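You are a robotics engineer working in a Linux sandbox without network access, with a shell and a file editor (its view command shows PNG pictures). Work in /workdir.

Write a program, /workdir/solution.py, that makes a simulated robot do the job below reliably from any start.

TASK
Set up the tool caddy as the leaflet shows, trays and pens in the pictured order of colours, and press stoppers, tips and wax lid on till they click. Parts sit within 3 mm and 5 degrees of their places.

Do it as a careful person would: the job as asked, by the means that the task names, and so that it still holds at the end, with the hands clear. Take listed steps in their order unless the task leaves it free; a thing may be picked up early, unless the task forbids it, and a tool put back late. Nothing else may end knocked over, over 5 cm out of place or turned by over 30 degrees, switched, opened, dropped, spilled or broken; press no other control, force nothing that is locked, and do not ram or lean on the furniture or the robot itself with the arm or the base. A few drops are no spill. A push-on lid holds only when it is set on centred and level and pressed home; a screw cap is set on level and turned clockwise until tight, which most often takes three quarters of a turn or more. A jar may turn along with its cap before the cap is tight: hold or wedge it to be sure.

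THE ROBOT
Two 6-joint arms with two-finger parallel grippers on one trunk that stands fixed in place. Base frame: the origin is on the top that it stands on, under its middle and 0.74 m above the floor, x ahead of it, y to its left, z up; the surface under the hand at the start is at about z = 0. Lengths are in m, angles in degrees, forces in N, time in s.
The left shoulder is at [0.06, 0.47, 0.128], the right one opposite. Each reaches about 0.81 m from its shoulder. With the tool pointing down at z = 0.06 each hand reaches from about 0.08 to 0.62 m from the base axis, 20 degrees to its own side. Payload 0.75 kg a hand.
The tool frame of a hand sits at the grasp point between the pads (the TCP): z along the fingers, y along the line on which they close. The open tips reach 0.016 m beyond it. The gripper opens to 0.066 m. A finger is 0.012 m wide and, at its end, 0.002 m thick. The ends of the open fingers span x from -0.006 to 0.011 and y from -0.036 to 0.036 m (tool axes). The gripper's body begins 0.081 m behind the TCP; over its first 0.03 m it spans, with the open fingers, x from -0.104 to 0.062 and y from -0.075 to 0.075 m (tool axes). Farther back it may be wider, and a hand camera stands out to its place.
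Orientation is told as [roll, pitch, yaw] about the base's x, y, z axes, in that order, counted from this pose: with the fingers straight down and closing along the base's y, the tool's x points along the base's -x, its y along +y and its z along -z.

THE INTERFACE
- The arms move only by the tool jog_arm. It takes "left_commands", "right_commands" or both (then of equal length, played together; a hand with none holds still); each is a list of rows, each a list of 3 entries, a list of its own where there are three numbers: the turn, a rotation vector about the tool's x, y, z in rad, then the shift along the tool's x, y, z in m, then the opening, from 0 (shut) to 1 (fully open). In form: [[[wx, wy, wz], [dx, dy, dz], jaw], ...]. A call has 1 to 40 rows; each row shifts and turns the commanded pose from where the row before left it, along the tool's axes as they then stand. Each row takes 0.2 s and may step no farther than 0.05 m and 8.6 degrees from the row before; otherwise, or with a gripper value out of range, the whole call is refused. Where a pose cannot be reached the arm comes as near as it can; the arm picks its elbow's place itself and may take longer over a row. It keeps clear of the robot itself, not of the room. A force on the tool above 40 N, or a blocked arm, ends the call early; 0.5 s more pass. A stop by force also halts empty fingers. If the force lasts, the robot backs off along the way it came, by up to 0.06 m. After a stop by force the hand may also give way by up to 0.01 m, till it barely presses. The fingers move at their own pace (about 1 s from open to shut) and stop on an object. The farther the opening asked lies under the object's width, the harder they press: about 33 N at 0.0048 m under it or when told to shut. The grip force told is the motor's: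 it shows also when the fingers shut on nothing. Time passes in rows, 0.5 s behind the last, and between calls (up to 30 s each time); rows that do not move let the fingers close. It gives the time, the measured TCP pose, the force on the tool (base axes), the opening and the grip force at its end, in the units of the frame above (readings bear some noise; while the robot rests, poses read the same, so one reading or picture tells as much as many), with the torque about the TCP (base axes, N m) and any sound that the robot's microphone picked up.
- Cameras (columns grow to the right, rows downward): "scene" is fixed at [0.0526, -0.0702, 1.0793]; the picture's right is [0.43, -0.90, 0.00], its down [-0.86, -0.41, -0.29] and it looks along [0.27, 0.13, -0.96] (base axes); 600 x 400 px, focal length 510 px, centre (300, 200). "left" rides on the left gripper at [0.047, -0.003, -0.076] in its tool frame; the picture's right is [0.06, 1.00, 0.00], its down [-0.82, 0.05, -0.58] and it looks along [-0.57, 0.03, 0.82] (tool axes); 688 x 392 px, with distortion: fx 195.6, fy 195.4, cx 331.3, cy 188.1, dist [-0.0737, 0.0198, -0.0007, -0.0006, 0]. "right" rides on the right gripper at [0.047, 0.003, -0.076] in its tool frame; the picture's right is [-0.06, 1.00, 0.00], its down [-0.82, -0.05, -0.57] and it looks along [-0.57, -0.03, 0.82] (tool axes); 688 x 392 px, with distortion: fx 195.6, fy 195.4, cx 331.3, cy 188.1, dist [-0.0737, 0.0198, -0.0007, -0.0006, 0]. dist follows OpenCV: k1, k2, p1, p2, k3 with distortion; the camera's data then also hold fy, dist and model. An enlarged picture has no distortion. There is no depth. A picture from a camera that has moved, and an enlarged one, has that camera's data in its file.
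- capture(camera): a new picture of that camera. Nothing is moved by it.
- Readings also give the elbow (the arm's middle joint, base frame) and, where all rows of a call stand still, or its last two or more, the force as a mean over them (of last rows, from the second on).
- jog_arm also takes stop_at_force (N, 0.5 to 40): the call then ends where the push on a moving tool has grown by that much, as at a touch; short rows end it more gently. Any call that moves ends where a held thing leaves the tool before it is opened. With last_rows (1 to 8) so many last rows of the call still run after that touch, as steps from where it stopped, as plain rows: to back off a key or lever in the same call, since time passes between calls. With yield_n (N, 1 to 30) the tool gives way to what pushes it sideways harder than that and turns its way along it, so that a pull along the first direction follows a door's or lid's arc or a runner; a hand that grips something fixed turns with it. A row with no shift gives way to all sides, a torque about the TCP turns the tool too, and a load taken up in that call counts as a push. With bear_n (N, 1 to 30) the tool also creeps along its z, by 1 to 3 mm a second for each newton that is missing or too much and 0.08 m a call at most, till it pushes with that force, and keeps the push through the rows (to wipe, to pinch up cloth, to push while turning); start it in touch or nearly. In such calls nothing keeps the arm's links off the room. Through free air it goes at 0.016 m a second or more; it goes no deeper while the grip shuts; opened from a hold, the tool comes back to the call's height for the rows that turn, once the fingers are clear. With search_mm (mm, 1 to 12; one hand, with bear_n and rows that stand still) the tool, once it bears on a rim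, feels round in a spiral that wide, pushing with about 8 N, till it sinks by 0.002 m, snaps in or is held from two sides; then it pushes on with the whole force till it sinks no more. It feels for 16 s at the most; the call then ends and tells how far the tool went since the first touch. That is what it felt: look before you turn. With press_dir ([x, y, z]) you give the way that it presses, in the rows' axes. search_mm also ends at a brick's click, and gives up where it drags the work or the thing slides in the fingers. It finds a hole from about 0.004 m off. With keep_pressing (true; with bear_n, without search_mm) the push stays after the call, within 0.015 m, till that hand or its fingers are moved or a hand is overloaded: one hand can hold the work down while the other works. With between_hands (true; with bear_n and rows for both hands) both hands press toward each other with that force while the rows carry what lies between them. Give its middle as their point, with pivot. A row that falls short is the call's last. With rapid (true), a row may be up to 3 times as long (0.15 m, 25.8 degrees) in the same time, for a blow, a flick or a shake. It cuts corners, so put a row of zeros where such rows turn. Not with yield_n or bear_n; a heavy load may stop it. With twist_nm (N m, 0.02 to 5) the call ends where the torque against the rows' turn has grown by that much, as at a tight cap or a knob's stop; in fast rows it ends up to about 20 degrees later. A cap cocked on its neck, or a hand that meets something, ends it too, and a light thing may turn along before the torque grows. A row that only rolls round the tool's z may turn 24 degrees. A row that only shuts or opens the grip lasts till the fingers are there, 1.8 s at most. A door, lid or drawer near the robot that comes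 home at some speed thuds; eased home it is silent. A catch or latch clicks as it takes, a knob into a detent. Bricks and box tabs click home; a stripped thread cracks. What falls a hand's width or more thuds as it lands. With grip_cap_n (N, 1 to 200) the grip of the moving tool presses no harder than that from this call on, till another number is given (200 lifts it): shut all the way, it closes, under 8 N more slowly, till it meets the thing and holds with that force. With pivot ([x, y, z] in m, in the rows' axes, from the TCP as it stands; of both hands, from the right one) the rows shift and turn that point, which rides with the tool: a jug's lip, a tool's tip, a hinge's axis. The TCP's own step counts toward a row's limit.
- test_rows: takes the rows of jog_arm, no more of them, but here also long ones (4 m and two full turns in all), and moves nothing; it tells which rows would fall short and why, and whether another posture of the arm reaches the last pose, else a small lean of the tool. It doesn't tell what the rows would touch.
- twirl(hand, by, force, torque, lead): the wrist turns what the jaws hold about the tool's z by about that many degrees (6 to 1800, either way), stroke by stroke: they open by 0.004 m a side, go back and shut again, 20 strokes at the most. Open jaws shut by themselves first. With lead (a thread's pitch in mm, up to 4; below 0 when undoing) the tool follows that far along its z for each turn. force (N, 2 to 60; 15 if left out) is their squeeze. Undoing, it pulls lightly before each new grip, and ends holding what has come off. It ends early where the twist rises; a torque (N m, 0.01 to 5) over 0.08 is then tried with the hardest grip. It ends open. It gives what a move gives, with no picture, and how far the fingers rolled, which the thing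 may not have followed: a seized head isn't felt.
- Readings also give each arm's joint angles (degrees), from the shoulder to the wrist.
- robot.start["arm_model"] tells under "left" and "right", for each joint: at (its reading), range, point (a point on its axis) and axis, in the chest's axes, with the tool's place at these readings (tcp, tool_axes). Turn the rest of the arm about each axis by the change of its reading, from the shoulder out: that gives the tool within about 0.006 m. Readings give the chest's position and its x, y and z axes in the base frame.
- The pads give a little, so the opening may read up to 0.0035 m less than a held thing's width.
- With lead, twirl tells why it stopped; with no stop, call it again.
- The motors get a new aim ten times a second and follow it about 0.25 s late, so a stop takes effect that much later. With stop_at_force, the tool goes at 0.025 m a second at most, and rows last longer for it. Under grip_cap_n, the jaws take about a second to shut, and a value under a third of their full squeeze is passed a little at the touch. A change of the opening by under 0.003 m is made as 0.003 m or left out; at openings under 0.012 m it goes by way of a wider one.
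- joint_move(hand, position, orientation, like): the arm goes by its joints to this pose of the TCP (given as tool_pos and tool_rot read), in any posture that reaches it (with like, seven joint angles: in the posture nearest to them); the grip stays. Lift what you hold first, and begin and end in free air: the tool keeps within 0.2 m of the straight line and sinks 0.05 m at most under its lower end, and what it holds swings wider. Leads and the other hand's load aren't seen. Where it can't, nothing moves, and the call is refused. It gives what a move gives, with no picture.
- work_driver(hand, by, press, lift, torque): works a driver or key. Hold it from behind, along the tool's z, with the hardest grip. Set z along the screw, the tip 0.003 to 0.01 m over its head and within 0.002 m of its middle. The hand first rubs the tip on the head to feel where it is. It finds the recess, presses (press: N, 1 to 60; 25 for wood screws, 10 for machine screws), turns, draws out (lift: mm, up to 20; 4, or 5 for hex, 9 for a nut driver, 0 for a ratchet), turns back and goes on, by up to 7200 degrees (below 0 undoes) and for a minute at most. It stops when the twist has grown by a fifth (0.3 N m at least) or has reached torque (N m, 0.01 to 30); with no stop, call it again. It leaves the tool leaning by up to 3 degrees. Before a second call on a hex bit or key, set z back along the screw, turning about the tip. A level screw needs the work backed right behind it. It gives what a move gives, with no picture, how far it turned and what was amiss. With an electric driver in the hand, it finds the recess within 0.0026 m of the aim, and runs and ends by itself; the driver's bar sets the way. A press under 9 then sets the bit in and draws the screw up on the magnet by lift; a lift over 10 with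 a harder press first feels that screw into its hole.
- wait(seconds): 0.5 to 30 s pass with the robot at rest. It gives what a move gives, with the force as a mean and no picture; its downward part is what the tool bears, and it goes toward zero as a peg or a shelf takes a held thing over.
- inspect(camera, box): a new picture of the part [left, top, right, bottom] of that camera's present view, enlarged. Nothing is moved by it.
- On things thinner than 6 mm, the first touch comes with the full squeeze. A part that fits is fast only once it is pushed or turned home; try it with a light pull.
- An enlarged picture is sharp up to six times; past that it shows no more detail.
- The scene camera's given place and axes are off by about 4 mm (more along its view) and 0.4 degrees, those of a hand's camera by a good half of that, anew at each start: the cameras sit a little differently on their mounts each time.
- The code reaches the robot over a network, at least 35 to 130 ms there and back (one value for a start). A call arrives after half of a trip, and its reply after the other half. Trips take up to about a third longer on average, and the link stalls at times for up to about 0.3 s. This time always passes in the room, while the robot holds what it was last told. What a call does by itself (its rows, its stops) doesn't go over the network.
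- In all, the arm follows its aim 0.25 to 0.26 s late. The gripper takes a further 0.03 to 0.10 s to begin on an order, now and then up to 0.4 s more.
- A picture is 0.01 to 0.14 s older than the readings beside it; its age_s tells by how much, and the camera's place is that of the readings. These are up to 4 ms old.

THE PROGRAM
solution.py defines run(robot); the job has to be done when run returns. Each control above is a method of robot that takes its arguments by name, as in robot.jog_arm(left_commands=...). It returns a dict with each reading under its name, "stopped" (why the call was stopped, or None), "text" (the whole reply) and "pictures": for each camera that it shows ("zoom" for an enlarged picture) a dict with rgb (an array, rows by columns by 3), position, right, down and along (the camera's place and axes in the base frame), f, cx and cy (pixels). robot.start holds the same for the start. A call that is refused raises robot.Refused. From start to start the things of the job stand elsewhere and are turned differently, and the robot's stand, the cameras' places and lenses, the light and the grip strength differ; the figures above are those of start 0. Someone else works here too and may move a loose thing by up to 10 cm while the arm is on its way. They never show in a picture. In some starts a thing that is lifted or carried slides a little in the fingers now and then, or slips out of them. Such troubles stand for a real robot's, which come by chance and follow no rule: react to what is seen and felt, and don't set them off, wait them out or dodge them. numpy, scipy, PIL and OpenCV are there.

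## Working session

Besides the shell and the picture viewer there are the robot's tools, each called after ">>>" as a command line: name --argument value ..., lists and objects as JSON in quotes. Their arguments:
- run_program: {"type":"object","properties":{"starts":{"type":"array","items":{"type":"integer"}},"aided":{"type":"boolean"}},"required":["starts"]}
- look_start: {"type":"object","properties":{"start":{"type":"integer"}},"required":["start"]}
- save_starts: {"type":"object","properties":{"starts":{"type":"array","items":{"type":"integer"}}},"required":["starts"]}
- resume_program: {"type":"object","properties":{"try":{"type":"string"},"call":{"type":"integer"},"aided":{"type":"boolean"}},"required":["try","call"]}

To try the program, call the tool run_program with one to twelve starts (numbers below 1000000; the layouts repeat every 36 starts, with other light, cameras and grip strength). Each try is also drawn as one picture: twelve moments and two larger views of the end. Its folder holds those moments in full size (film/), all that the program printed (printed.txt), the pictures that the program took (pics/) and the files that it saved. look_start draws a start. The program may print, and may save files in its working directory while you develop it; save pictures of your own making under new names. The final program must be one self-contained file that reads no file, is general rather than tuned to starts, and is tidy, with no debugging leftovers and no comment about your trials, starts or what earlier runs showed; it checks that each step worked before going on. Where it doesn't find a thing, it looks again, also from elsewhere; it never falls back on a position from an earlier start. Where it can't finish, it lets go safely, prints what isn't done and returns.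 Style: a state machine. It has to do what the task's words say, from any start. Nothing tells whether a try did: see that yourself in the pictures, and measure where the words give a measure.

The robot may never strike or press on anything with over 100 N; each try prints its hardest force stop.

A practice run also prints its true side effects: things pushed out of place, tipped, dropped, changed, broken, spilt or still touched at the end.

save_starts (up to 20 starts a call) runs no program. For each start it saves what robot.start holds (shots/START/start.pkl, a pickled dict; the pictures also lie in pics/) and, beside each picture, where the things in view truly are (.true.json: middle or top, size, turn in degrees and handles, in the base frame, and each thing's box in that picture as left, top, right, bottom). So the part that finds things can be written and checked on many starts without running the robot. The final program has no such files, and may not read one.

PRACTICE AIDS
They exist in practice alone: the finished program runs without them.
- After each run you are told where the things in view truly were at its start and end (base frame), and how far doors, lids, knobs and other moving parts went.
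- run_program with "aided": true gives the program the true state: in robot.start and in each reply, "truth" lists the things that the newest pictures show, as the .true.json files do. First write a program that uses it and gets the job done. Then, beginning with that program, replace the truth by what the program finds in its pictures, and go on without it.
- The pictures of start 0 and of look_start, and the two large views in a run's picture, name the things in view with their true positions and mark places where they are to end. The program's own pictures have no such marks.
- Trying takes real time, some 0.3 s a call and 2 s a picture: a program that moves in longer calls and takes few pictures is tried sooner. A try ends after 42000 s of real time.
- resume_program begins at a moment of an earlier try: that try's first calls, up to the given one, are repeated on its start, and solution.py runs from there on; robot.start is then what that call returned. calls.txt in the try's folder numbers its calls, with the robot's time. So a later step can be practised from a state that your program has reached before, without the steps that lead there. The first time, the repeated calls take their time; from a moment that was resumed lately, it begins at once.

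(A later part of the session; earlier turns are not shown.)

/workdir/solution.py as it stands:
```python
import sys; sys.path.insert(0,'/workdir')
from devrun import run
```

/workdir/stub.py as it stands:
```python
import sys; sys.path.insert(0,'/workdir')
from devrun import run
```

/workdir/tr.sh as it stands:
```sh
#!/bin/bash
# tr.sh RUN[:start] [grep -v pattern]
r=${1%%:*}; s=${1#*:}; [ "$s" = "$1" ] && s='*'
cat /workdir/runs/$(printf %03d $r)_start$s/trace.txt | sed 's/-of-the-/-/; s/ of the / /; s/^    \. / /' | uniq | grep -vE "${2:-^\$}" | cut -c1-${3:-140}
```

>>> resume_program --try "058_start3320" --call 371

```text
start 3320: the program ran to its end; ended at 669 s after 29 calls; force stops 0; side effects: none; picture: runs/062_start3320/film.png
truly, at the start (base frame, m): tool caddy middle [0.28, 0.03, 0.017], turned -90.0 degrees; spouted tray middle [0.127, 0.306, 0.009], turned -104.0 degrees; spouted tray middle [0.331, 0.3, 0.009], turned -123.0 degrees; spouted tray middle [0.29, 0.406, 0.009], turned -92.0 degrees; spouted tray middle [0.109, 0.047, 0.009], turned -151.0 degrees; resin pen middle [0.226, -0.301, 0.019], turned -100.0 degrees; resin pen middle [0.243, -0.205, 0.019], turned -100.0 degrees; resin pen middle [0.234, -0.254, 0.019], turned -100.0 degrees; spout stopper middle [0.4, 0.09, 0.005], turned -26.0 degrees; spout stopper middle [0.467, 0.394, 0.005], turned 124.0 degrees; spout stopper middle [0.395, 0.384, 0.005], turned -96.0 degrees; spout stopper middle [0.428, 0.299, 0.005], turned -149.0 degrees; placer tip middle [0.415, 0.022, 0.007], turned -117.0 degrees; placer tip middle [0.398, -0.349, 0.007], turned -138.0 degrees; placer tip middle [0.41, -0.229, 0.007], turned -101.0 degrees; wax pot lid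 middle [0.153, -0.051, 0.006], turned -32.0 degrees
truly, at the end (base frame, m): tool caddy middle [0.28, 0.03, 0.017], turned -90.0 degrees; spouted tray middle [0.254, 0.125, 0.021], turned -90.0 degrees; spouted tray middle [0.255, 0.061, 0.021], turned -90.0 degrees; spouted tray middle [0.255, -0.003, 0.021], turned -90.0 degrees; spouted tray middle [0.255, -0.067, 0.021], turned -90.0 degrees; resin pen middle [0.226, -0.301, 0.019], turned -100.0 degrees; resin pen middle [0.243, -0.205, 0.019], turned -100.0 degrees; resin pen middle [0.234, -0.254, 0.019], turned -100.0 degrees; wax pot middle [0.339, -0.067, 0.023], turned 138.0 degrees; spout stopper middle [0.292, 0.061, 0.029], turned 90.0 degrees; spout stopper middle [0.292, -0.067, 0.029], turned 90.0 degrees; spout stopper middle [0.292, -0.003, 0.029], turned 90.0 degrees; spout stopper middle [0.291, 0.125, 0.029], turned 90.0 degrees; placer tip middle [0.354, -0.288, 0.007], turned -37.0 degrees; placer tip middle [0.398, -0.349, 0.007], turned -138.0 degrees; placer tip middle [0.41, -0.229, 0.007], turned -101.0 degrees
Not done: purple pen, orange pen, teal pen, tip of the purple pen, tip of the orange pen, tip of the teal pen
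```

```bash
cd /workdir && ./tr.sh 62 "move|settle" 130
```

```text
[371 t=627 cpu=0] insert lid wax pot
 miss [-0.4 -0.4 5.5] [-0.0 0.0 -0.2] force [-0.5 -1.1 5.3]
 miss [0.2 -0.4 2.4] [-0.2 -0.1 -0.0] force [1.5 1.9 4.9]
[375 t=632 cpu=1] press 
 miss [0.2 -0.4 2.4] [-0.2 -0.1 -0.0] force [1.5 1.9 4.9]
 miss [-0.1 0.1 2.0] [0.2 0.0 -0.0] force [-0.0 -0.1 12.5]
 miss [-0.2 0.2 2.1] [0.2 0.2 -0.0] force [-2.7 -3.9 10.8]
 miss [-0.2 0.1 1.9] [0.2 -0.0 0.0] force [-2.7 -4.7 14.2]
 >> heard: snap
 miss [-0.1 -0.2 0.8] [-0.0 0.0 0.0] force [-4.1 -5.5 16.9]
[382 t=642 cpu=1] check lid wax pot
 fit 115_caddy 0.89 [0.1 0.6 0.5][0.3 -0.0 -0.1]
 fit 115_seated-lid-wax-pot 0.98 [0.3 -1.3 1.8][0.2 -0.2 -0.3]
[384 t=644 cpu=1] choose 
[384 t=644 cpu=1] locate tip teal pen
 examine tip teal pen 116 2.02/0.19 2.04/0.25 1.87/0.19
 fit 116_examine-tip-teal-pen 0.88 [0.4 -0.3 0.3][-1.8 -2.1 1.1]
[386 t=648 cpu=2] plan 
 plan right False 14.00 [-0.3 0.0 -1.0] [-0.3 0.0 -1.0]
[386 t=648 cpu=3] pick 
 fit 117_lying-tip-teal-pen 0.87 [-0.3 -0.1 0.0][0.0 -0.7 -0.1]
 width 13.00 31.10
 fit 118_held-tip-teal-pen 0.82 [0.2 -0.2 -0.5][1.3 2.5 -0.3]
[393 t=658 cpu=4] set_down 
 fit 119_held-tip-teal-pen 0.83 [0.0 0.0 -0.0][1.1 1.2 -0.1]
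[400 t=669 cpu=4] choose 
[400 t=669 cpu=4] locate purple pen
```

```bash
cd /workdir && ls && cat conf.json && cat rs.py && grep -n "MOST_TAMPS" -n src/job.py
```

```text
__pycache__
a.txt
b.txt
build.py
built.py
built_039.py
built_045.py
built_059.py
cal.pkl
cal2.pkl
cal3.pkl
chk.py
conf.json
dev.py
devrun.py
dg.py
e1.py
ed.py
exp1.py
fv.py
leaf.pkl
log7.pkl
mont.py
names.py
off.py
pics
probe.py
probe2.pkl
pv.py
refine.py
replay.py
rs.py
runs
shapes_dev.py
shots
solution.py
src
src_bak1
src_bak2
src_bak3
start0
stat0.pkl
stat1.pkl
stub.py
t1.py
t10.py
t11.py
t12.py
t13.py
t14.py
t15.py
t16.py
t17.py
t18.py
t19.py
t2.py
t20.py
t21.py
t22.py
t23.py
t24.py
t25.py
t26.py
t27.py
t28.py
t29.py
t3.py
t30.py
t31.py
t32.py
t33.py
t34.py
t35.py
t36.py
t37.py
t38.py
t39.py
t4.py
t40.py
t41.py
t42.py
t43.py
t44.py
t45.py
t46.py
t47.py
t48.py
t49.py
t5.py
t50.py
t51.py
t52.py
t53.py
t54.py
t55.py
t6.py
t7.py
t8.py
t9.py
tr.sh
truthlist.py
v
vw.py
walls.pkl
{"resume": "/workdir/runs/058_start3320/states/0371_insert.pkl", "stop": "state.__name__=='locate' and job.thing.kind is PEN", "exec": "job.seat_error=job.seat_error@pose(None,[0.0014,0,0])", "state": ""}# rs.py RUN CALL [stop expression] [exec]: sets up a resume
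import sys,glob,json
run=sorted(glob.glob(f'/workdir/runs/{int(sys.argv[1].split(":")[0]):03d}_start{sys.argv[1].split(":")[1] if ":" in sys.argv[1] else "*"}'))[0]
c=sys.argv[2]; name=None
if ':' in c: c,name=c.split(':')
f=sorted(glob.glob(f'{run}/states/{int(c):04d}_{name or "*"}.pk*'))
print(f)
json.dump(dict(resume=f[0],stop=sys.argv[3] if len(sys.argv)>3 else '',exec=sys.argv[4] if len(sys.argv)>4 else '',state=sys.argv[5] if len(sys.argv)>5 else ''),open('/workdir/conf.json','w'))
5:MOST_SETBACKS, MOST_TRIES, MOST_TAMPS = 8, 3, 2
303:        if not thing.clicked and (amiss and kind is not TIP or thing.tamps >= MOST_TAMPS):
```

```bash
cd /workdir && wc -l src/*.py && sed -n 1,420p src/job.py
```

```text
   235 src/arm.py
   348 src/fit.py
   154 src/geom.py
   436 src/job.py
   296 src/look.py
   215 src/parts.py
   226 src/plan.py
   408 src/sight.py
    38 src/tracing.py
   299 src/world.py
  2655 total
from look import *

# ------------------------------------------------------------------ the job

MOST_SETBACKS, MOST_TRIES, MOST_TAMPS = 8, 3, 2
PUSHES = (5, 10, 15, 20, 25)
HARD_PUSHES = PUSHES + (29, 33, 37)
OVER_SEAT = 0.025


class Job:
    """The state machine: each state does one step, checks it, and gives the next state."""

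    def __init__(self, robot):
        self.arms = [Arm(robot, "left"), Arm(robot, "right")]
        self.world = World(self.arms)
        self.lookout = Lookout(self.world)
        self.views = self.thing = self.grasp = self.target = None
        self.to_seat, self.seat_error = False, np.eye(4)
        self.tries = self.clicks = self.setbacks = self.reviews = 0

    @property
    def arm(self):
        return self.grasp.arm

    # Getting ready

    def start(self):
        for arm in self.arms:
            arm.reset(arm.parking)
        return self.survey

    def survey(self):
        self.views = self.lookout.sweep()
        self.world.caddy = self.lookout.rough_caddies(self.views)[0]
        self.world.middle = self.world.caddy[1, 3]
        return self.calibrate

    def calibrate(self):
        for arm in self.arms[::-1]:
            self.lookout.calibrate(arm, (0.36, 0.42), 0.29, 4)
        if not self.lookout.calibrated(2):
            raise Setback("the caddy can't be made out")
        self.lookout.find_leaflet(self.views)
        self.world.margin = TRAVEL_MARGIN
        for arm in self.arms:
            self.lookout.calibrate(arm, (0.22, 0.3), 0.12, 4)
        if not self.lookout.calibrated(5):
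            raise Setback("the caddy can't be made out")
        self.lookout.find_leaflet(self.views)
        trace("zeros", *[a.zeros / RAD for a in self.arms], "caddy", self.world.caddy[:2, 3] * 1000)
        return self.read_leaflet

    def read_leaflet(self):
        tray_colours, pen_colours = self.lookout.read_orders()
        trays = [Thing(TRAY, colour, seat) for colour, seat in zip(tray_colours, TRAY_SEATS)]
        pens = [Thing(PEN, colour, seat) for colour, seat in zip(pen_colours, PEN_SEATS)]
        pot = Thing(POT, "wax", POT_SEAT)
        self.world.things = (trays + [Thing(STOPPER, "yellow", STOPPER_SEAT, tray) for tray in trays]
                             + [pot, Thing(LID, "red", LID_SEAT, pot)]
                             + pens + [Thing(TIP, "white", TIP_SEAT, pen) for pen in pens])
        self.lookout.find_parts(self.views, SURE_MERIT)
        caddies = self.lookout.rough_caddies(self.views)
        while self.lookout.sweeps < 3 and any(t.T is None for t in self.world.things):
            views = self.lookout.sweep()
            self.lookout.find_parts(views, SURE_MERIT)
            self.views += views
        self.lookout.find_parts(self.views)
        self.world.map_clutter(self.views, caddies)
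        self.views = None
        return self.choose

    # Taking a part

    def choose(self):
        """Takes the parts in the leaflet's order; one that the pens would wall in is moved aside before them."""
        for thing in self.world.things:
            thing.given_up |= bool(thing.host and thing.host.given_up)
        left = [t for t in self.world.things if t.open]
        self.thing = left[0] if left else None
        if not left:
            self.reviews += 1
            return self.review if self.reviews < 4 else self.finish
        if self.thing.kind in (PEN, TIP):
            unmoved = (t for t in left[1:] if t.T is not None and not t.moves)
            self.thing = next((t for t in unmoved if Planner(self.world, t).walled_in()), self.thing)
        return self.locate

    def locate(self):
        return self.plan if self.thing.T is not None and self.lookout.examine(self.thing) else self.search

    def search(self):
        self.lookout.find_caddy()
        self.lookout.find_parts(self.lookout.sweep())
        raise Setback("it was not where it was thought to be")

    def plan(self):
        planner = Planner(self.world, self.thing)
        self.grasp, self.target, self.to_seat = planner.choose(planner.picks())
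        self.thing.tried.append((self.arm, (self.thing.T @ self.grasp.G)[:3, :3]))
        trace("plan", self.arm.name, self.to_seat, self.grasp.width * 1000, (self.thing.T @ self.grasp.G)[2, :3], (self.target @ self.grasp.G)[2, :3])
        return self.pick

    def take(self):
        """Closes the hand on the part."""
        thing, grasp, arm = self.thing, self.grasp, self.arm
        self.world.travel(arm, shifted(thing.T @ grasp.G, grasp.way), grasp.width + grasp.spare)
        fit = self.lookout.lying(arm, thing)
        if fit.score < GOOD_FIT or gap(fit.T, thing.T)[0] > 0.006:
            raise Setback("it has moved")
        roll = offset_of(thing.T, fit.T)[5] * (thing.kind is TIP)
        tool = fit.T @ pose(rz(-roll)) @ grasp.G
        thing.T = fit.T
        arm.move(shifted(tool, 0.012 * unit(grasp.way)))
        arm.settle(tool, FINGER_END, 0.0009)
        arm.grip(max(0.0, grasp.width - 0.012))
        trace("width", arm.width * 1000, arm.reply[arm.name + "_grip_force"])
        if not self.gripping():
            raise Setback("the fingers didn't close on it")
        self.clicks = arm.clicks
        aside = apply(inv(arm.tool()) @ tool, FINGER_END)[1]
        arm.thing, arm.hold = thing, shifted(inv(arm.tool()) @ thing.T, -aside * Y)
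        return tool

    def present_grasp(self):
        return Grasp(self.arm, inv(self.arm.hold), self.grasp.width, measured=True)

    def gripping(self):
        return -0.005 < self.arm.width - self.grasp.width < 0.002

    def pick(self):
        self.arm.move(shifted(self.take(), self.grasp.way))
        self.tries = self.thing.tamps = 0
        if not self.lookout.held(self.arm, doubt=0.001):
            raise Setback("it doesn't sit in the hand as it should")
        return self.carry if self.to_seat else self.set_down

    def set_down(self):
        arm, thing = self.arm, self.thing
        planner = Planner(self.world, thing)
        way = planner.approach(self.grasp, self.target, LET_GO, planner.now)
        self.world.travel(arm, shifted(self.target, HOVER * Z if way is None else way) @ inv(arm.hold))
        self.lookout.held(arm)
        tool = self.target @ inv(arm.hold)
        arm.settle(shifted(tool, 0.004 * Z), FINGER_END, 0.0015)
        arm.move(tool, free=False)
        self.let_go(HOVER * Z if way is None else way)
        thing.T = thing.kind.resting(thing.kind.levelled(thing.T[:3, :3]), thing.middle)
        thing.moves, thing.tried = thing.moves + 1, []
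        if thing.moves > 4:
            raise Setback("moving it doesn't bring it nearer to its place")
        return self.review if self.tries >= MOST_TRIES else self.choose

    def let_go(self, way):
        arm = self.arm
        self.thing.T = arm.tool() @ arm.hold
        arm.grip(self.grasp.width + LET_GO)
        arm.thing = None
        arm.move(shifted(arm.tool(), way))

    # Putting it in its place

    def aim(self):
        """The part's pose in its seat, in the turn that is nearest to the planned one."""
        self.target = self.thing.kind.nearest(self.world.place_of(self.thing) @ self.seat_error, self.target)
        return self.target

    def over_seat(self):
        return shifted(self.aim(), (self.thing.kind.sink + OVER_SEAT) * Z) @ inv(self.arm.hold)

    def carry(self):
        self.seat_error = np.eye(4)
        self.world.travel(self.arm, self.over_seat())
        return self.align

    def align(self):
        """Measures the hold and the seat from just above it."""
        arm, thing, world, lookout = self.arm, self.thing, self.world, self.lookout
        if not lookout.held(arm):
            raise Setback("it doesn't sit in the hand as it should")
        turned = gap(arm.tool(), self.over_seat())[1] > 6 * RAD
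        if turned or not Planner(world, thing).enters(self.present_grasp(), self.aim()):
            return self.replan
        seen = lookout.caddy_in(arm.look(apply(world.caddy, CADDY.corners)), 0.003)
        view = arm.look(apply(self.aim(), level(circle(0.045, count=8), thing.kind.sink)))
        if not lookout.caddy_in(view, 0.001) and not seen:
            before = world.caddy
            lookout.find_caddy()
            self.tries += 1
            if gap(before, world.caddy)[0] > 0.003 or self.tries < 2:
                return self.replan
            raise Setback("its seat can't be seen")
        if thing.host:
            self.seat_error = inv(world.place_of(thing)) @ lookout.host_in(view, thing.host) @ thing.seat
        return self.insert

    def miss(self):
        """Where the held part's foot is against its seat, in the seat's axes."""
        miss = offset_of(self.target, self.arm.tool() @ self.arm.hold)
        trace("miss", miss[:3] * 1000, miss[3:] / RAD, "force", self.arm.force)
        return miss

    def insert(self):
        arm, kind = self.arm, self.thing.kind
        self.target = shifted(self.aim(), 0.0008 * (self.tries > 1) * unit(np.r_[self.world.random.normal(size=2), 0]))
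        first, *rest = [T @ inv(arm.hold) for T in entry(kind, self.target, inv(arm.hold))]
        arm.move(shifted(first, 0.004 * Z))
        arm.settle(first, arm.hold[:3, 3], kind.slack)
        for tool in rest:
            arm.move(tool, step=0.003, free=False)
            trace_call(self.miss())
        return self.press

    def push(self, force):
        """Pushes the held part on along its seat's axis; gives how far it still has to go."""
        axis = self.target[:3, 2]
        self.arm.bear(shifted(self.target, (self.miss()[2] - 0.0015) * axis) @ inv(self.arm.hold),
                      self.arm.hold[:3, 3], -force * axis)
        return self.miss()[2]

    def drive_home(self, forces):
        """Pushes harder and harder till the part clicks or the fingers slide; false if it stands on the seat's rim."""
        arm, thing, kind = self.arm, self.thing, self.thing.kind
        entered = True
        for force in forces:
            if arm.clicks > self.clicks:
                break
            left = self.push(force)
            entered = thing.seated or left < kind.sink - min(force, 15) * 0.0001
            if force >= 10 and (not entered or left < kind.catch - 0.0032 or np.linalg.norm(arm.force) > 33):
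                break
        arm.ease()
        thing.clicked = arm.clicks > self.clicks
        return entered

    def lodged(self):
        """Whether a part that hasn't clicked is seen so far in its seat that it stays there by itself."""
        seen, miss = self.lookout.held(self.arm), self.miss()
        return (seen and -0.004 < miss[2] < min(self.thing.kind.sink - 0.0005, 0.011)
                and np.linalg.norm(miss[:2]) < 0.007 and np.linalg.norm(miss[3:5]) < 20 * RAD)

    def press(self):
        kind = self.thing.kind
        if kind.catch:
            entered = self.drive_home(PUSHES)
            stays = self.thing.clicked or entered and self.lodged()
        else:
            stays = self.push(4) < (0.006 if kind is PEN else 0.003)
            self.arm.ease()
        if not stays:
            return self.withdraw
        self.let_go((kind.sink + 0.03) * Z)
        return self.check

    def withdraw(self):
        """Lifts the part for a new try; a tip, which may stick on its nib, too little to draw the pen out."""
        arm, kind = self.arm, self.thing.kind
        left = self.miss()[2]
        self.lookout.held(arm)
        heights = max(left, self.miss()[2]), kind.sink + (0.008 if kind is TIP else OVER_SEAT)
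        if np.linalg.norm(self.miss()[3:5]) < 20 * RAD:
            arm.move(*(shifted(self.target, height * Z) @ inv(arm.hold) for height in heights))
        else:
            arm.move(shifted(arm.tool(), (kind.sink + OVER_SEAT - left) * Z))
        self.tries += 1
        if self.tries > MOST_TRIES:
            raise Setback("it doesn't go home")
        return self.align

    def tamp(self):
        """Presses a part that is lodged in its seat home with the fingers' ends, which can't slide on it."""
        thing = self.thing
        thing.tamps += 1
        picks = Planner(self.world, thing).picks(thing.kind.tamps)
        self.take_again(g for down in (-0.96, -0.85) for _, g in picks if g.G[2, 2] < down)
        self.arm.hold = shifted(self.arm.hold, -TAMP_GAP * Z)
        self.target = thing.kind.nearest(self.world.place_of(thing), thing.T)
        self.drive_home(HARD_PUSHES)
        self.let_go(self.grasp.way)
        return self.check

    def take_again(self, options):
        """Closes the hand on a part in its seat with the first of these grasps."""
        self.grasp = next(options, None)
        if self.grasp is None:
            raise Setback("no hand can get at it in its seat")
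        self.take()

    def check(self):
        """Looks at a part that was let go in its seat; one that sits amiss or won't click is set in anew."""
        thing, kind, world = self.thing, self.thing.kind, self.world
        proud, seat = kind.catch * thing.loose, world.place_of(thing)
        if kind.catch:
            thing.T = seat @ pose(rz(heading((inv(seat) @ thing.T)[:3, 0])), proud * Z)
        fit = self.lookout.in_place(thing)
        seat = world.place_of(thing)
        miss = offset_of(kind.nearest(seat, fit.T), fit.T)
        thing.T, thing.seated = fit.T, False
        if fit.score < GOOD_FIT:
            thing.clicked = False
            raise Setback("it is not in its seat")
        amiss = miss[2] > (0.008 if kind is PEN else 0.0035 + proud / 2) or np.linalg.norm(miss[3:5]) > 5 * RAD
        if not thing.clicked and (amiss and kind is not TIP or thing.tamps >= MOST_TAMPS):
            thing.setbacks += 1
            return self.plan if thing.setbacks < MOST_SETBACKS else self.recover
        thing.seated = True
        aside = np.clip((inv(seat) @ fit.T)[:2, 3], -0.0005, 0.0005)
        thing.T = seat @ pose(rz(miss[5] if kind is TIP else 0), np.r_[aside, proud])
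        return self.tamp if thing.loose else self.check_blade if kind is TIP else self.choose

    def check_blade(self):
        thing = self.thing
        thing.T = thing.T @ pose(rz(self.lookout.blade(thing)))
        thing.askew = offset_of(thing.kind.nearest(self.world.place_of(thing), thing.T), thing.T)[5]
        trace("askew", thing.askew / RAD)
        return self.turn if abs(thing.askew) > 2.2 * RAD and thing.turns < 4 else self.choose

    def turn(self):
        """Takes a seated tip again and turns it, with its pen, till its blade lies as the leaflet shows."""
        thing = self.thing
        thing.turns += 1
        self.take_again(g for _, g in Planner(self.world, thing).picks() if abs(g.G[2, 1]) < 0.5)
        self.arm.move(self.arm.tool() @ self.arm.hold @ pose(rz(-thing.askew)) @ inv(self.arm.hold), rows=5, free=False)
        self.let_go(self.grasp.way)
        return self.check

    def review(self):
        """Looks over the whole caddy; what isn't in its place is done again, and once also what was given up."""
        for thing in (t for t in self.world.things if t.given_up and self.reviews == 1):
            thing.given_up, thing.setbacks, thing.moves = False, MOST_SETBACKS - 4, 0
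        for thing in self.lookout.doubtful():
            if self.lookout.in_place(thing).score < GOOD_FIT:
                thing.seated = thing.clicked = False
        return self.choose if any(t.open for t in self.world.things) else self.finish

    # After a setback

    def replan(self):
        """Finds a new way for the part that the hand holds: to its seat, or after many tries to the table."""
        arm, thing = self.arm, self.thing
        may_seat = self.lookout.held(arm) and self.tries < MOST_TRIES and thing.open
        thing.T = arm.tool() @ arm.hold
        planner = Planner(self.world, thing)
        self.grasp, self.target, self.to_seat = planner.choose([(0.0, self.present_grasp())], may_seat)
        return self.carry if self.to_seat else self.set_down

    def recover(self):
        """Frees the arms, and goes on with what the hand holds or by looking again."""
        thing, world = self.thing, self.world
        for arm in self.arms:
            if arm.thing and (thing.seated or thing.kind.catch and arm.clicks > self.clicks):
                return self.release
            if arm.thing and not self.gripping():
                thing.T = thing.kind.resting(thing.kind.rests[0][0], apply(arm.tool(), FINGER_END))
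                arm.thing = None
            if not arm.thing and arm.width < 0.05 and arm.astray | (arm.reply[arm.name + "_grip_force"] > 5):
                arm.aim = arm.q.copy() if arm.astray else arm.aim
                arm.grip(arm.width + 0.012)
                arm.astray = True
            if arm.astray:
                arm.regain()
        if thing is None:
            return self.finish if self.setbacks > 3 else self.review if world.things else self.start
        self.tries += 1
        thing.given_up = thing.setbacks >= MOST_SETBACKS and not thing.seated
        if self.grasp and self.arm.thing:
            return self.replan if self.tries <= MOST_TRIES + 2 else self.lay_down
        if thing.open and thing.setbacks > 2:
            world.postpone(thing)
        return self.check if thing.seated else self.choose

    def release(self):
        """Lets go of a part that is in its seat, though the move was cut short."""
        arm = self.arm
        if arm.astray:
            arm.aim, arm.push, arm.astray = arm.q.copy(), 0.0, False
            arm.move(self.aim() @ inv(arm.hold), step=0.003)
        self.thing.clicked |= arm.clicks > self.clicks
        self.let_go((self.thing.kind.sink + 0.03) * Z)
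        arm.reset(arm.q)
        return self.check

    def setback(self, why):
        """Counts a setback against the part in hand, or against the job as a whole."""
        counted = self.thing or self
        counted.setbacks += 1
        print(f"{self.thing.name if self.thing else 'job'}: {why}")
        if counted.setbacks < MOST_SETBACKS + 3:
            return self.recover
        return self.abandon if counted.setbacks < MOST_SETBACKS + 6 and self.thing else None

    def lay_down(self):
        """Takes the part over bare table just as the hand holds it, lowers it and lets go."""
        arm, thing, world = self.arm, self.thing, self.world
        thing.T = arm.tool() @ arm.hold
        steps = [(T[:3, 3] - thing.middle) * [1, 1, 0] for T in Planner(world, thing).spots(UPRIGHT, 30)]
        for step in sorted(steps, key=np.linalg.norm):
            if world.reach(arm, arm.solve(shifted(arm.tool(), step))):
                break
        arm.move(world.lowest(arm))
        self.let_go(HOVER * Z)
        R = thing.T[:3, :3]
        thing.T = thing.kind.resting(R if R[2, 2] > 0.995 else thing.kind.levelled(R), thing.middle)
        return self.choose

    def abandon(self):
        """Gives the part up."""
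        self.thing.given_up = True
        for arm in self.arms:
            if arm.astray:
                arm.regain()
        return self.lay_down if self.grasp and self.arm.thing else self.choose

    def finish(self):
        self.thing = None
        for arm in self.arms:
            self.world.park(arm)
        return None

    def report(self):
```

```bash
cd /workdir && cat devrun.py && sed -n 420,440p src/job.py && cat tr.sh && ls runs/058_start3320/states | sed -n 95,135p
```

```text
"""dev harness: traces, checkpoints and resuming"""
import sys,os,pickle,glob,time,traceback,json
sys.path.insert(0,'/workdir/src')
import cv2; cv2.setNumThreads(1)
import tracing, job as J, parts
from job import *
np.set_printoptions(precision=2,suppress=True,linewidth=200)
class Proxy:
    def __init__(s,robot): s.r=robot; s.Refused=robot.Refused; s.start=robot.start; s.n=0; s.t=robot.start.get('t',0); s.last=robot.start
    def __getattr__(s,name):
        f=getattr(s.r,name)
        def call(**k):
            if name=='jog_arm' and DROP.get('job') is not None:
                r=inject(s,f,k)
                if r is not None: return r
            s.n+=1; r=f(**k)
            if 't' in r and 'left_tool_pos' in r: s.t=r['t']; s.last=r; s.moved=s.n
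            if r.get('truth'): tracing.ON['truth']=r['truth']
            return r
        return call
DROP={}
def inject(s,f,k):
    job=DROP['job']; arm=job.arm; rows=k.get(arm.name+'_commands')
    if not rows or not arm.thing or len(rows)<3: return None
    n=max(1,int(len(rows)*DROP['rng'].uniform(0.15,0.95))); T=arm.tool()
    at=[]
    for w,d,_ in rows: T=nudged(T,np.r_[d,w]); at.append(apply(T@arm.hold,arm.thing.kind.middle))
    over=lambda p:distances(np.array([[p[0],p[1],0.01]]),job.world.caddy_blocks())[0]<0.03+arm.thing.kind.half.max()
    if not DROP.get('anywhere'):
        while n>0 and over(at[n-1]): n-=1
    DROP['job']=None
    if n==0: return None
    key=arm.name+'_commands'; f(**{key:rows[:n]}); f(**{key:[[[0,0,0],[0,0,0],min(1,(arm.width+0.014)/0.066)]]}); r=dict(f(**{key:[[[0,0,0],[0,0,0],rows[0][2]]]})); s.n+=3; s.t=r['t']
    tracing.log('    INJECTED drop of',arm.thing.name,'at',(at[n-1]*1000).round(),'row',n,'of',len(rows)); DROP['done'].add(arm.thing.name)
    r['stopped']='injected slip'; return r
NAMED={k:v for k,v in vars(parts).items() if isinstance(v,Kind)}
class Out(pickle.Pickler):
    def persistent_id(s,o):
        if isinstance(o,Proxy): return 'robot'
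        if isinstance(o,Kind): return [k for k,v in NAMED.items() if v is o][0]
class In(pickle.Unpickler):
    robot=None
    def persistent_load(s,i): return s.robot if i=='robot' else NAMED[i]
def save(job,state,p):
    os.makedirs('states',exist_ok=True)
    for v in job.views or []: v.cache={}
    job.world.hands={}
    for a in job.arms: a.reply={k:v for k,v in a.reply.items() if k!='pictures'}
    Out(open(f'states/{p.n:04d}_{state.__name__}.pkl','wb')).dump((job,state.__name__,p.n,tracing.ON['n']))
def load(path,robot=None):
    u=In(open(path,'rb')); u.robot=robot; return u.load()
def run(robot):
    tracing.ON['print']=True; p=Proxy(robot); t0=time.time(); conf=json.load(open('/workdir/conf.json'))
    if conf.get('resume') and robot.start.get('t',1)>0:
        job,name,p.n,tracing.ON['n']=load(conf['resume'],p); state=getattr(job,conf.get('state') or name)
        if conf.get("exec"): exec(conf["exec"],dict(globals(),job=job,p=p))
    else: job=Job(p); state=job.start
    if conf.get('weak'):
        whole=J.Job.drive_home; full=J.PUSHES
        def weak(self,forces):
            return whole(self,forces if self.thing.seated or self.tries>0 else tuple(f for f in full if f<=conf['weak']))
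        J.Job.drive_home=weak
    while state:
        save(job,state,p)
        tracing.log(f'[{p.n} t={p.t:.0f} cpu={time.process_time():.0f}] {state.__name__} {job.thing.name if job.thing and state.__name__ in ("locate","insert","check") else ""}')
        if conf.get('stop') and eval(conf['stop']): break
        if conf.get('drop'):
            DROP.setdefault('rng',np.random.default_rng(int(abs(robot.start['left_wrist_force'][1]*1000+robot.start['pictures']['scene']['position'][0]*1e5)))); DROP.setdefault('done',set()); DROP['anywhere']=conf.get('anywhere')
            DROP['job']=job if state.__name__=='carry' and job.thing.name not in DROP['done'] and DROP['rng'].random()<conf['drop'] else None
        try: state=state()
        except Exception as why:
            tracing.log('    SETBACK',job.thing and job.thing.name,why,'at',' < '.join(f'{f.name}:{f.lineno}' for f in traceback.extract_tb(why.__traceback__)[:0:-1]),f'call {p.n}')
            Out(open(f'states/{p.n:04d}_setback.pk','wb')).dump((job,'setback',p.n,tracing.ON['n']))
            if not isinstance(why,(Setback,robot.Refused)): tracing.log(traceback.format_exc()); break
            state=job.setback(why)
            if conf.get('halt') and eval(conf['halt']): break
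    job.report()
    def report(self):
        left = [t.name for t in self.world.things if not t.seated or t.loose or abs(t.askew) > 5 * RAD]
        if not self.world.things:
            print("Nothing is done.")
        else:
            print("Not done: " + ", ".join(left) if left else "The caddy is set up.")


def run(robot):
    job = Job(robot)
    state = job.start
    while state:
        try:
            state = state()
        except Exception as why:
            state = job.setback(why)
    job.report()
#!/bin/bash
# tr.sh RUN[:start] [grep -v pattern]
r=${1%%:*}; s=${1#*:}; [ "$s" = "$1" ] && s='*'
cat /workdir/runs/$(printf %03d $r)_start$s/trace.txt | sed 's/-of-the-/-/; s/ of the / /; s/^    \. / /' | uniq | grep -vE "${2:-^\$}" | cut -c1-${3:-140}
0367_carry.pkl
0368_align.pkl
0371_insert.pkl
0375_press.pkl
0381_check.pkl
0383_choose.pkl
0383_locate.pkl
0385_pick.pkl
0385_plan.pkl
0396_set_down.pkl
0402_choose.pkl
0402_locate.pkl
0404_pick.pkl
0404_plan.pkl
0411_carry.pkl
0412_align.pkl
0415_insert.pkl
0419_press.pkl
0423_check.pkl
0425_choose.pkl
0425_locate.pkl
0427_pick.pkl
0427_plan.pkl
0434_carry.pkl
0435_align.pkl
0438_insert.pkl
0444_press.pkl
0448_check.pkl
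0450_choose.pkl
0450_locate.pkl
0452_pick.pkl
0452_plan.pkl
0459_carry.pkl
0460_align.pkl
0463_insert.pkl
0467_press.pkl
0471_check.pkl
0473_choose.pkl
0473_locate.pkl
0475_pick.pkl
0475_plan.pkl
```

```bash
cd /workdir && cp stub.py solution.py && python rs.py 58:3320 371:insert "state.__name__=='locate' and job.thing.kind is PEN" "
whole=J.Job.drive_home
def weak(self,forces,whole=whole):
    return whole(self,forces if self.thing.setbacks>0 else (1.5,))
J.Job.drive_home=weak
job.thing.setbacks=0
" && cat conf.json
```

```text
['/workdir/runs/058_start3320/states/0371_insert.pkl']
{"resume": "/workdir/runs/058_start3320/states/0371_insert.pkl", "stop": "state.__name__=='locate' and job.thing.kind is PEN", "exec": "\nwhole=J.Job.drive_home\ndef weak(self,forces,whole=whole):\n    return whole(self,forces if self.thing.setbacks>0 else (1.5,))\nJ.Job.drive_home=weak\njob.thing.setbacks=0\n", "state": ""}
```

>>> resume_program --try "058_start3320" --call 371

```text
start 3320: the program ran to its end; ended at 746 s after 85 calls; force stops 0; side effects: none; picture: runs/063_start3320/film.png
truly, at the start (base frame, m): tool caddy middle [0.28, 0.03, 0.017], turned -90.0 degrees; spouted tray middle [0.127, 0.306, 0.009], turned -104.0 degrees; spouted tray middle [0.331, 0.3, 0.009], turned -123.0 degrees; spouted tray middle [0.29, 0.406, 0.009], turned -92.0 degrees; spouted tray middle [0.109, 0.047, 0.009], turned -151.0 degrees; resin pen middle [0.226, -0.301, 0.019], turned -100.0 degrees; resin pen middle [0.243, -0.205, 0.019], turned -100.0 degrees; resin pen middle [0.234, -0.254, 0.019], turned -100.0 degrees; spout stopper middle [0.4, 0.09, 0.005], turned -26.0 degrees; spout stopper middle [0.467, 0.394, 0.005], turned 124.0 degrees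; spout stopper middle [0.395, 0.384, 0.005], turned -96.0 degrees; spout stopper middle [0.428, 0.299, 0.005], turned -149.0 degrees; placer tip middle [0.415, 0.022, 0.007], turned -117.0 degrees; placer tip middle [0.398, -0.349, 0.007], turned -138.0 degrees; placer tip middle [0.41, -0.229, 0.007], turned -101.0 degrees; wax pot lid middle [0.153, -0.051, 0.006], turned -32.0 degrees
truly, at the end (base frame, m): tool caddy middle [0.28, 0.03, 0.017], turned -90.0 degrees; spouted tray middle [0.254, 0.125, 0.021], turned -90.0 degrees; spouted tray middle [0.255, 0.061, 0.021], turned -90.0 degrees; spouted tray middle [0.255, -0.003, 0.021], turned -90.0 degrees; spouted tray middle [0.255, -0.067, 0.021], turned -90.0 degrees; resin pen middle [0.226, -0.301, 0.019], turned -100.0 degrees; resin pen middle [0.243, -0.205, 0.019], turned -100.0 degrees; resin pen middle [0.234, -0.254, 0.019], turned -100.0 degrees; wax pot middle [0.339, -0.065, 0.023], turned 138.0 degrees; spout stopper middle [0.292, 0.061, 0.029], turned 90.0 degrees; spout stopper middle [0.292, -0.067, 0.029], turned 90.0 degrees; spout stopper middle [0.292, -0.003, 0.029], turned 90.0 degrees; spout stopper middle [0.291, 0.125, 0.029], turned 90.0 degrees; placer tip middle [0.376, -0.288, 0.007], turned -48.0 degrees; placer tip middle [0.398, -0.349, 0.007], turned -138.0 degrees; placer tip middle [0.41, -0.229, 0.007], turned -101.0 degrees
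Not done: purple pen, orange pen, teal pen, tip of the purple pen, tip of the orange pen, tip of the teal pen
```

```bash
cd /workdir && ./tr.sh 63 "move|settle" 130 | head -120
```

```text
[371 t=627 cpu=0] insert lid wax pot
 miss [0.2 -0.1 5.5] [-0.1 -0.0 -0.2] force [0.1 0.4 3.3]
 miss [0.2 0.0 2.6] [0.1 0.1 -0.2] force [2.3 3.7 5.6]
[380 t=639 cpu=0] press 
 miss [0.2 0.0 2.6] [0.1 0.1 -0.2] force [2.3 3.7 5.6]
 miss [-0.1 0.5 2.6] [0.3 0.1 -0.0] force [-4.6 -7.0 3.5]
 fit 115_held-lid-wax-pot 0.96 [0.0 -0.2 -0.0][-1.3 -0.5 -0.0]
 miss [0.1 0.5 2.7] [0.1 -1.4 -0.0] force [3.6 4.2 2.6]
[385 t=645 cpu=0] check lid wax pot
 fit 116_caddy 0.88 [-0.1 0.5 0.6][0.3 -0.1 -0.1]
 fit 116_seated-lid-wax-pot 0.98 [0.9 -0.3 3.1][0.0 -0.2 -0.0]
[387 t=647 cpu=1] tamp 
 fit 117_lying-lid-wax-pot 0.90 [-0.4 0.9 1.0][-0.2 -0.1 2.6]
 width 0.00 24.10
 miss [-1.0 0.3 5.8] [0.1 -0.2 2.6] force [4.1 5.2 -2.3]
 miss [0.5 -0.2 3.8] [-0.0 -0.1 0.1] force [2.5 4.0 -2.3]
[398 t=664 cpu=1] check lid wax pot
 fit 118_caddy 0.75 [0.8 -0.9 -0.7][-0.1 -0.0 0.1]
 fit 118_seated-lid-wax-pot 0.90 [-1.6 1.6 3.6][0.2 0.2 0.4]
[400 t=667 cpu=1] tamp 
 fit 119_lying-lid-wax-pot 0.89 [-0.6 0.4 1.7][-0.1 -0.3 3.4]
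 width 0.00 24.20
 miss [-2.2 -1.2 6.5] [0.3 -0.1 3.4] force [0.6 1.3 2.7]
 miss [-0.4 0.2 5.6] [0.2 -0.0 0.1] force [3.1 4.6 -0.8]
[409 t=679 cpu=2] check lid wax pot
 fit 120_caddy 0.74 [-0.1 0.2 0.1][0.0 -0.1 0.0]
 fit 120_seated-lid-wax-pot 0.91 [-1.3 1.5 3.4][0.2 0.2 0.4]
[411 t=682 cpu=2] plan 
 plan right True 35.00 [0.0 0.0 -1.0] [0.0 0.0 -1.0]
[411 t=682 cpu=3] pick 
 fit 121_lying-lid-wax-pot 0.96 [1.0 -1.0 -0.3][-0.0 -0.1 -0.0]
 width 33.80 30.40
 fit 122_held-lid-wax-pot 0.96 [0.2 -0.0 -0.6][-0.2 -0.1 -0.0]
[418 t=693 cpu=3] carry 
[419 t=695 cpu=3] align 
 fit 123_held-lid-wax-pot 0.95 [-0.0 -0.0 0.1][0.1 -0.0 0.0]
 fit 124_caddy 0.89 [-0.2 0.6 0.3][0.1 -0.0 -0.2]
 fit 125_caddy 0.78 [0.0 0.0 -0.2][0.0 -0.1 -0.0]
 fit 125_host-wax-pot 0.93 [-0.3 0.0 0.0][-0.1 0.2 -0.0]
[422 t=695 cpu=3] insert lid wax pot
 miss [-0.2 0.0 3.5] [0.0 0.3 0.2] force [2.0 1.8 2.7]
 miss [-0.5 -0.0 3.0] [-0.0 0.4 -0.0] force [1.5 1.7 4.4]
[432 t=710 cpu=3] press 
 miss [-0.5 -0.0 3.0] [-0.0 0.4 -0.0] force [1.5 1.7 4.4]
 miss [-0.1 -0.1 2.8] [-0.1 -0.0 -0.0] force [-5.9 -7.7 3.5]
 miss [-0.3 -0.1 2.2] [0.1 0.1 -0.1] force [3.7 5.2 15.1]
 >> heard: snap
 miss [0.1 0.0 1.1] [0.1 0.3 -0.1] force [3.1 5.0 20.3]
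[438 t=718 cpu=3] check lid wax pot
 fit 126_caddy 0.88 [-0.1 0.0 0.3][-0.1 0.2 0.1]
 fit 126_seated-lid-wax-pot 0.98 [0.3 -0.0 1.7][0.1 -0.2 -0.3]
[440 t=720 cpu=4] choose 
[440 t=720 cpu=4] locate tip teal pen
 examine tip teal pen 127 2.06/0.18 2.03/0.18 1.87/0.18
 fit 127_examine-tip-teal-pen 0.87 [0.2 -0.1 0.2][-1.5 -2.2 1.0]
[442 t=723 cpu=5] plan 
 plan right False 14.00 [-0.3 -0.0 -1.0] [-0.3 -0.0 -1.0]
[442 t=723 cpu=6] pick 
 fit 128_lying-tip-teal-pen 0.87 [-0.1 -0.3 0.0][-0.1 -0.6 0.1]
 width 13.00 31.20
 fit 129_held-tip-teal-pen 0.86 [0.2 -0.2 -0.5][1.1 1.7 -0.5]
[450 t=736 cpu=6] set_down 
 fit 130_held-tip-teal-pen 0.85 [0.0 0.0 -0.1][0.4 0.4 0.2]
[456 t=746 cpu=7] choose 
[456 t=746 cpu=7] locate purple pen
```

```bash
cd /workdir && diff src_bak3/job.py src/job.py; grep -n "class Thing" -A48 src/world.py; ls runs/058_start3320/states | grep insert
```

```text
5c5
< MOST_SETBACKS, MOST_TRIES = 8, 3
---
> MOST_SETBACKS, MOST_TRIES, MOST_TAMPS = 8, 3, 2
290c290
<         """Looks at a part that was let go in its seat."""
---
>         """Looks at a part that was let go in its seat; one that sits amiss or won't click is set in anew."""
303c303
<         if amiss and not thing.clicked and kind is not TIP:
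---
>         if not thing.clicked and (amiss and kind is not TIP or thing.tamps >= MOST_TAMPS):
309,311c309
<         if thing.loose and thing.tamps < 3:
<             return self.tamp
<         return self.check_blade if kind is TIP else self.choose
---
>         return self.tamp if thing.loose else self.check_blade if kind is TIP else self.choose
0085_insert.pkl
0118_insert.pkl
0147_insert.pkl
0178_insert.pkl
0207_insert.pkl
0255_insert.pkl
0281_insert.pkl
0314_insert.pkl
0346_insert.pkl
0371_insert.pkl
0415_insert.pkl
0438_insert.pkl
0463_insert.pkl
0486_insert.pkl
0520_insert.pkl
0566_insert.pkl
```

```bash
cd /workdir && grep -n "class Thing" -A45 src/*.py | head -70; python rs.py 58:3320 486:insert "state.__name__=='locate'" "
whole=J.Job.drive_home
def weak(self,forces,whole=whole):
    return whole(self,forces if self.thing.setbacks>0 else (1.5,))
J.Job.drive_home=weak
job.thing.setbacks=0
"
```

```text
src/parts.py:157:class Thing:
src/parts.py-158-    """One part: where it is (None if not known), and its seat on the caddy or on its host."""
src/parts.py-159-
src/parts.py-160-    def __init__(self, kind, colour, seat, host=None):
src/parts.py-161-        self.kind, self.colour, self.seat, self.host = kind, colour, seat, host
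src/parts.py-162-        self.T = None
src/parts.py-163-        self.seated = self.clicked = self.given_up = False
src/parts.py-164-        self.setbacks = self.moves = self.tamps = self.turns = 0
src/parts.py-165-        self.askew, self.tried = 0.0, []
src/parts.py-166-
src/parts.py-167-    @property
src/parts.py-168-    def open(self):
src/parts.py-169-        """Whether it is still to be put in its place."""
src/parts.py-170-        return not (self.seated or self.given_up)
src/parts.py-171-
src/parts.py-172-    @property
src/parts.py-173-    def loose(self):
src/parts.py-174-        """Whether it is still to click."""
src/parts.py-175-        return self.kind.catch > 0 and not self.clicked
src/parts.py-176-
src/parts.py-177-    @property
src/parts.py-178-    def name(self):
src/parts.py-179-        if self.host:
src/parts.py-180-            return f"{self.kind.name} of the {self.host.name}"
src/parts.py-181-        return f"{self.colour} {self.kind.name}" if len(self.kind.colours) > 1 else self.kind.name
src/parts.py-182-
src/parts.py-183-    @property
src/parts.py-184-    def middle(self):
src/parts.py-185-        return apply(self.T, self.kind.middle)
src/parts.py-186-
src/parts.py-187-    def block(self, T):
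src/parts.py-188-        """The part at a pose as an obstacle: the pose of its box's middle and half its size."""
src/parts.py-189-        return T @ pose(None, self.kind.middle), self.kind.half + 0.002 * (not self.seated)
src/parts.py-190-
src/parts.py-191-    def corners(self, grow=0.0):
src/parts.py-192-        return apply(self.T, self.kind.corners + grow * np.sign(self.kind.corners - self.kind.middle))
src/parts.py-193-
src/parts.py-194-
src/parts.py-195-# ------------------------------------------------------------------ the hand
src/parts.py-196-
src/parts.py-197-FINGER_END = np.array([0.0037, 0, 0.0153])
src/parts.py-198-# Sections of a finger: z, the span in x, and its inner and outer face beyond the opening.
src/parts.py-199-FINGER = np.array([(15.3, -1.3, 8.7, -0.2, 1.4), (-20, -14.3, 15.5, 3.4, 17.8),
src/parts.py-200-                   (-45, -29, 29, 6, 28), (-80, -24, 24, 8, 28)]) * MM
src/parts.py-201-HAND_BOXES = np.array([[(-25, -78, -104), (25, 78, -80)], [(25, -14, -104), (61, 14, -78)],
src/parts.py-202-                       [(-47, -35, -200), (27, 35, -104)], [(-106, -27, -148), (-47, 27, -106)]]) * MM
['/workdir/runs/058_start3320/states/0486_insert.pkl']
```

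>>> resume_program --try "058_start3320" --call 486

```text
start 3320: the program ran to its end; ended at 932 s after 89 calls; force stops 0; side effects: none; picture: runs/064_start3320/film.png
truly, at the start (base frame, m): tool caddy middle [0.28, 0.03, 0.017], turned -90.0 degrees; spouted tray middle [0.127, 0.306, 0.009], turned -104.0 degrees; spouted tray middle [0.331, 0.3, 0.009], turned -123.0 degrees; spouted tray middle [0.29, 0.406, 0.009], turned -92.0 degrees; spouted tray middle [0.109, 0.047, 0.009], turned -151.0 degrees; resin pen middle [0.226, -0.301, 0.019], turned -100.0 degrees; resin pen middle [0.243, -0.205, 0.019], turned -100.0 degrees; resin pen middle [0.234, -0.254, 0.019], turned -100.0 degrees; spout stopper middle [0.4, 0.09, 0.005], turned -26.0 degrees; spout stopper middle [0.467, 0.394, 0.005], turned 124.0 degrees; spout stopper middle [0.395, 0.384, 0.005], turned -96.0 degrees; spout stopper middle [0.428, 0.299, 0.005], turned -149.0 degrees; placer tip middle [0.415, 0.022, 0.007], turned -117.0 degrees; placer tip middle [0.398, -0.349, 0.007], turned -138.0 degrees; placer tip middle [0.41, -0.229, 0.007], turned -101.0 degrees; wax pot lid middle [0.153, -0.051, 0.006], turned -32.0 degrees
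truly, at the end (base frame, m): tool caddy middle [0.28, 0.03, 0.017], turned -90.0 degrees; spouted tray middle [0.254, 0.125, 0.021], turned -90.0 degrees; spouted tray middle [0.255, 0.061, 0.021], turned -90.0 degrees; spouted tray middle [0.255, -0.003, 0.021], turned -90.0 degrees; spouted tray middle [0.255, -0.067, 0.021], turned -90.0 degrees; resin pen middle [0.338, 0.126, 0.068], turned 119.0 degrees; resin pen middle [0.339, 0.066, 0.068], turned 98.0 degrees; resin pen middle [0.339, 0.006, 0.068], turned 67.0 degrees; wax pot middle [0.339, -0.066, 0.023], turned 138.0 degrees; spout stopper middle [0.292, 0.061, 0.029], turned 90.0 degrees; spout stopper middle [0.292, -0.067, 0.029], turned 90.0 degrees; spout stopper middle [0.292, -0.003, 0.029], turned 90.0 degrees; spout stopper middle [0.291, 0.125, 0.029], turned 90.0 degrees; placer tip middle [0.358, -0.29, 0.007], turned -38.0 degrees; placer tip middle [0.398, -0.349, 0.007], turned -138.0 degrees; placer tip middle [0.338, 0.126, 0.129], turned -88.0 degrees
Not done: tip of the orange pen, tip of the teal pen
```

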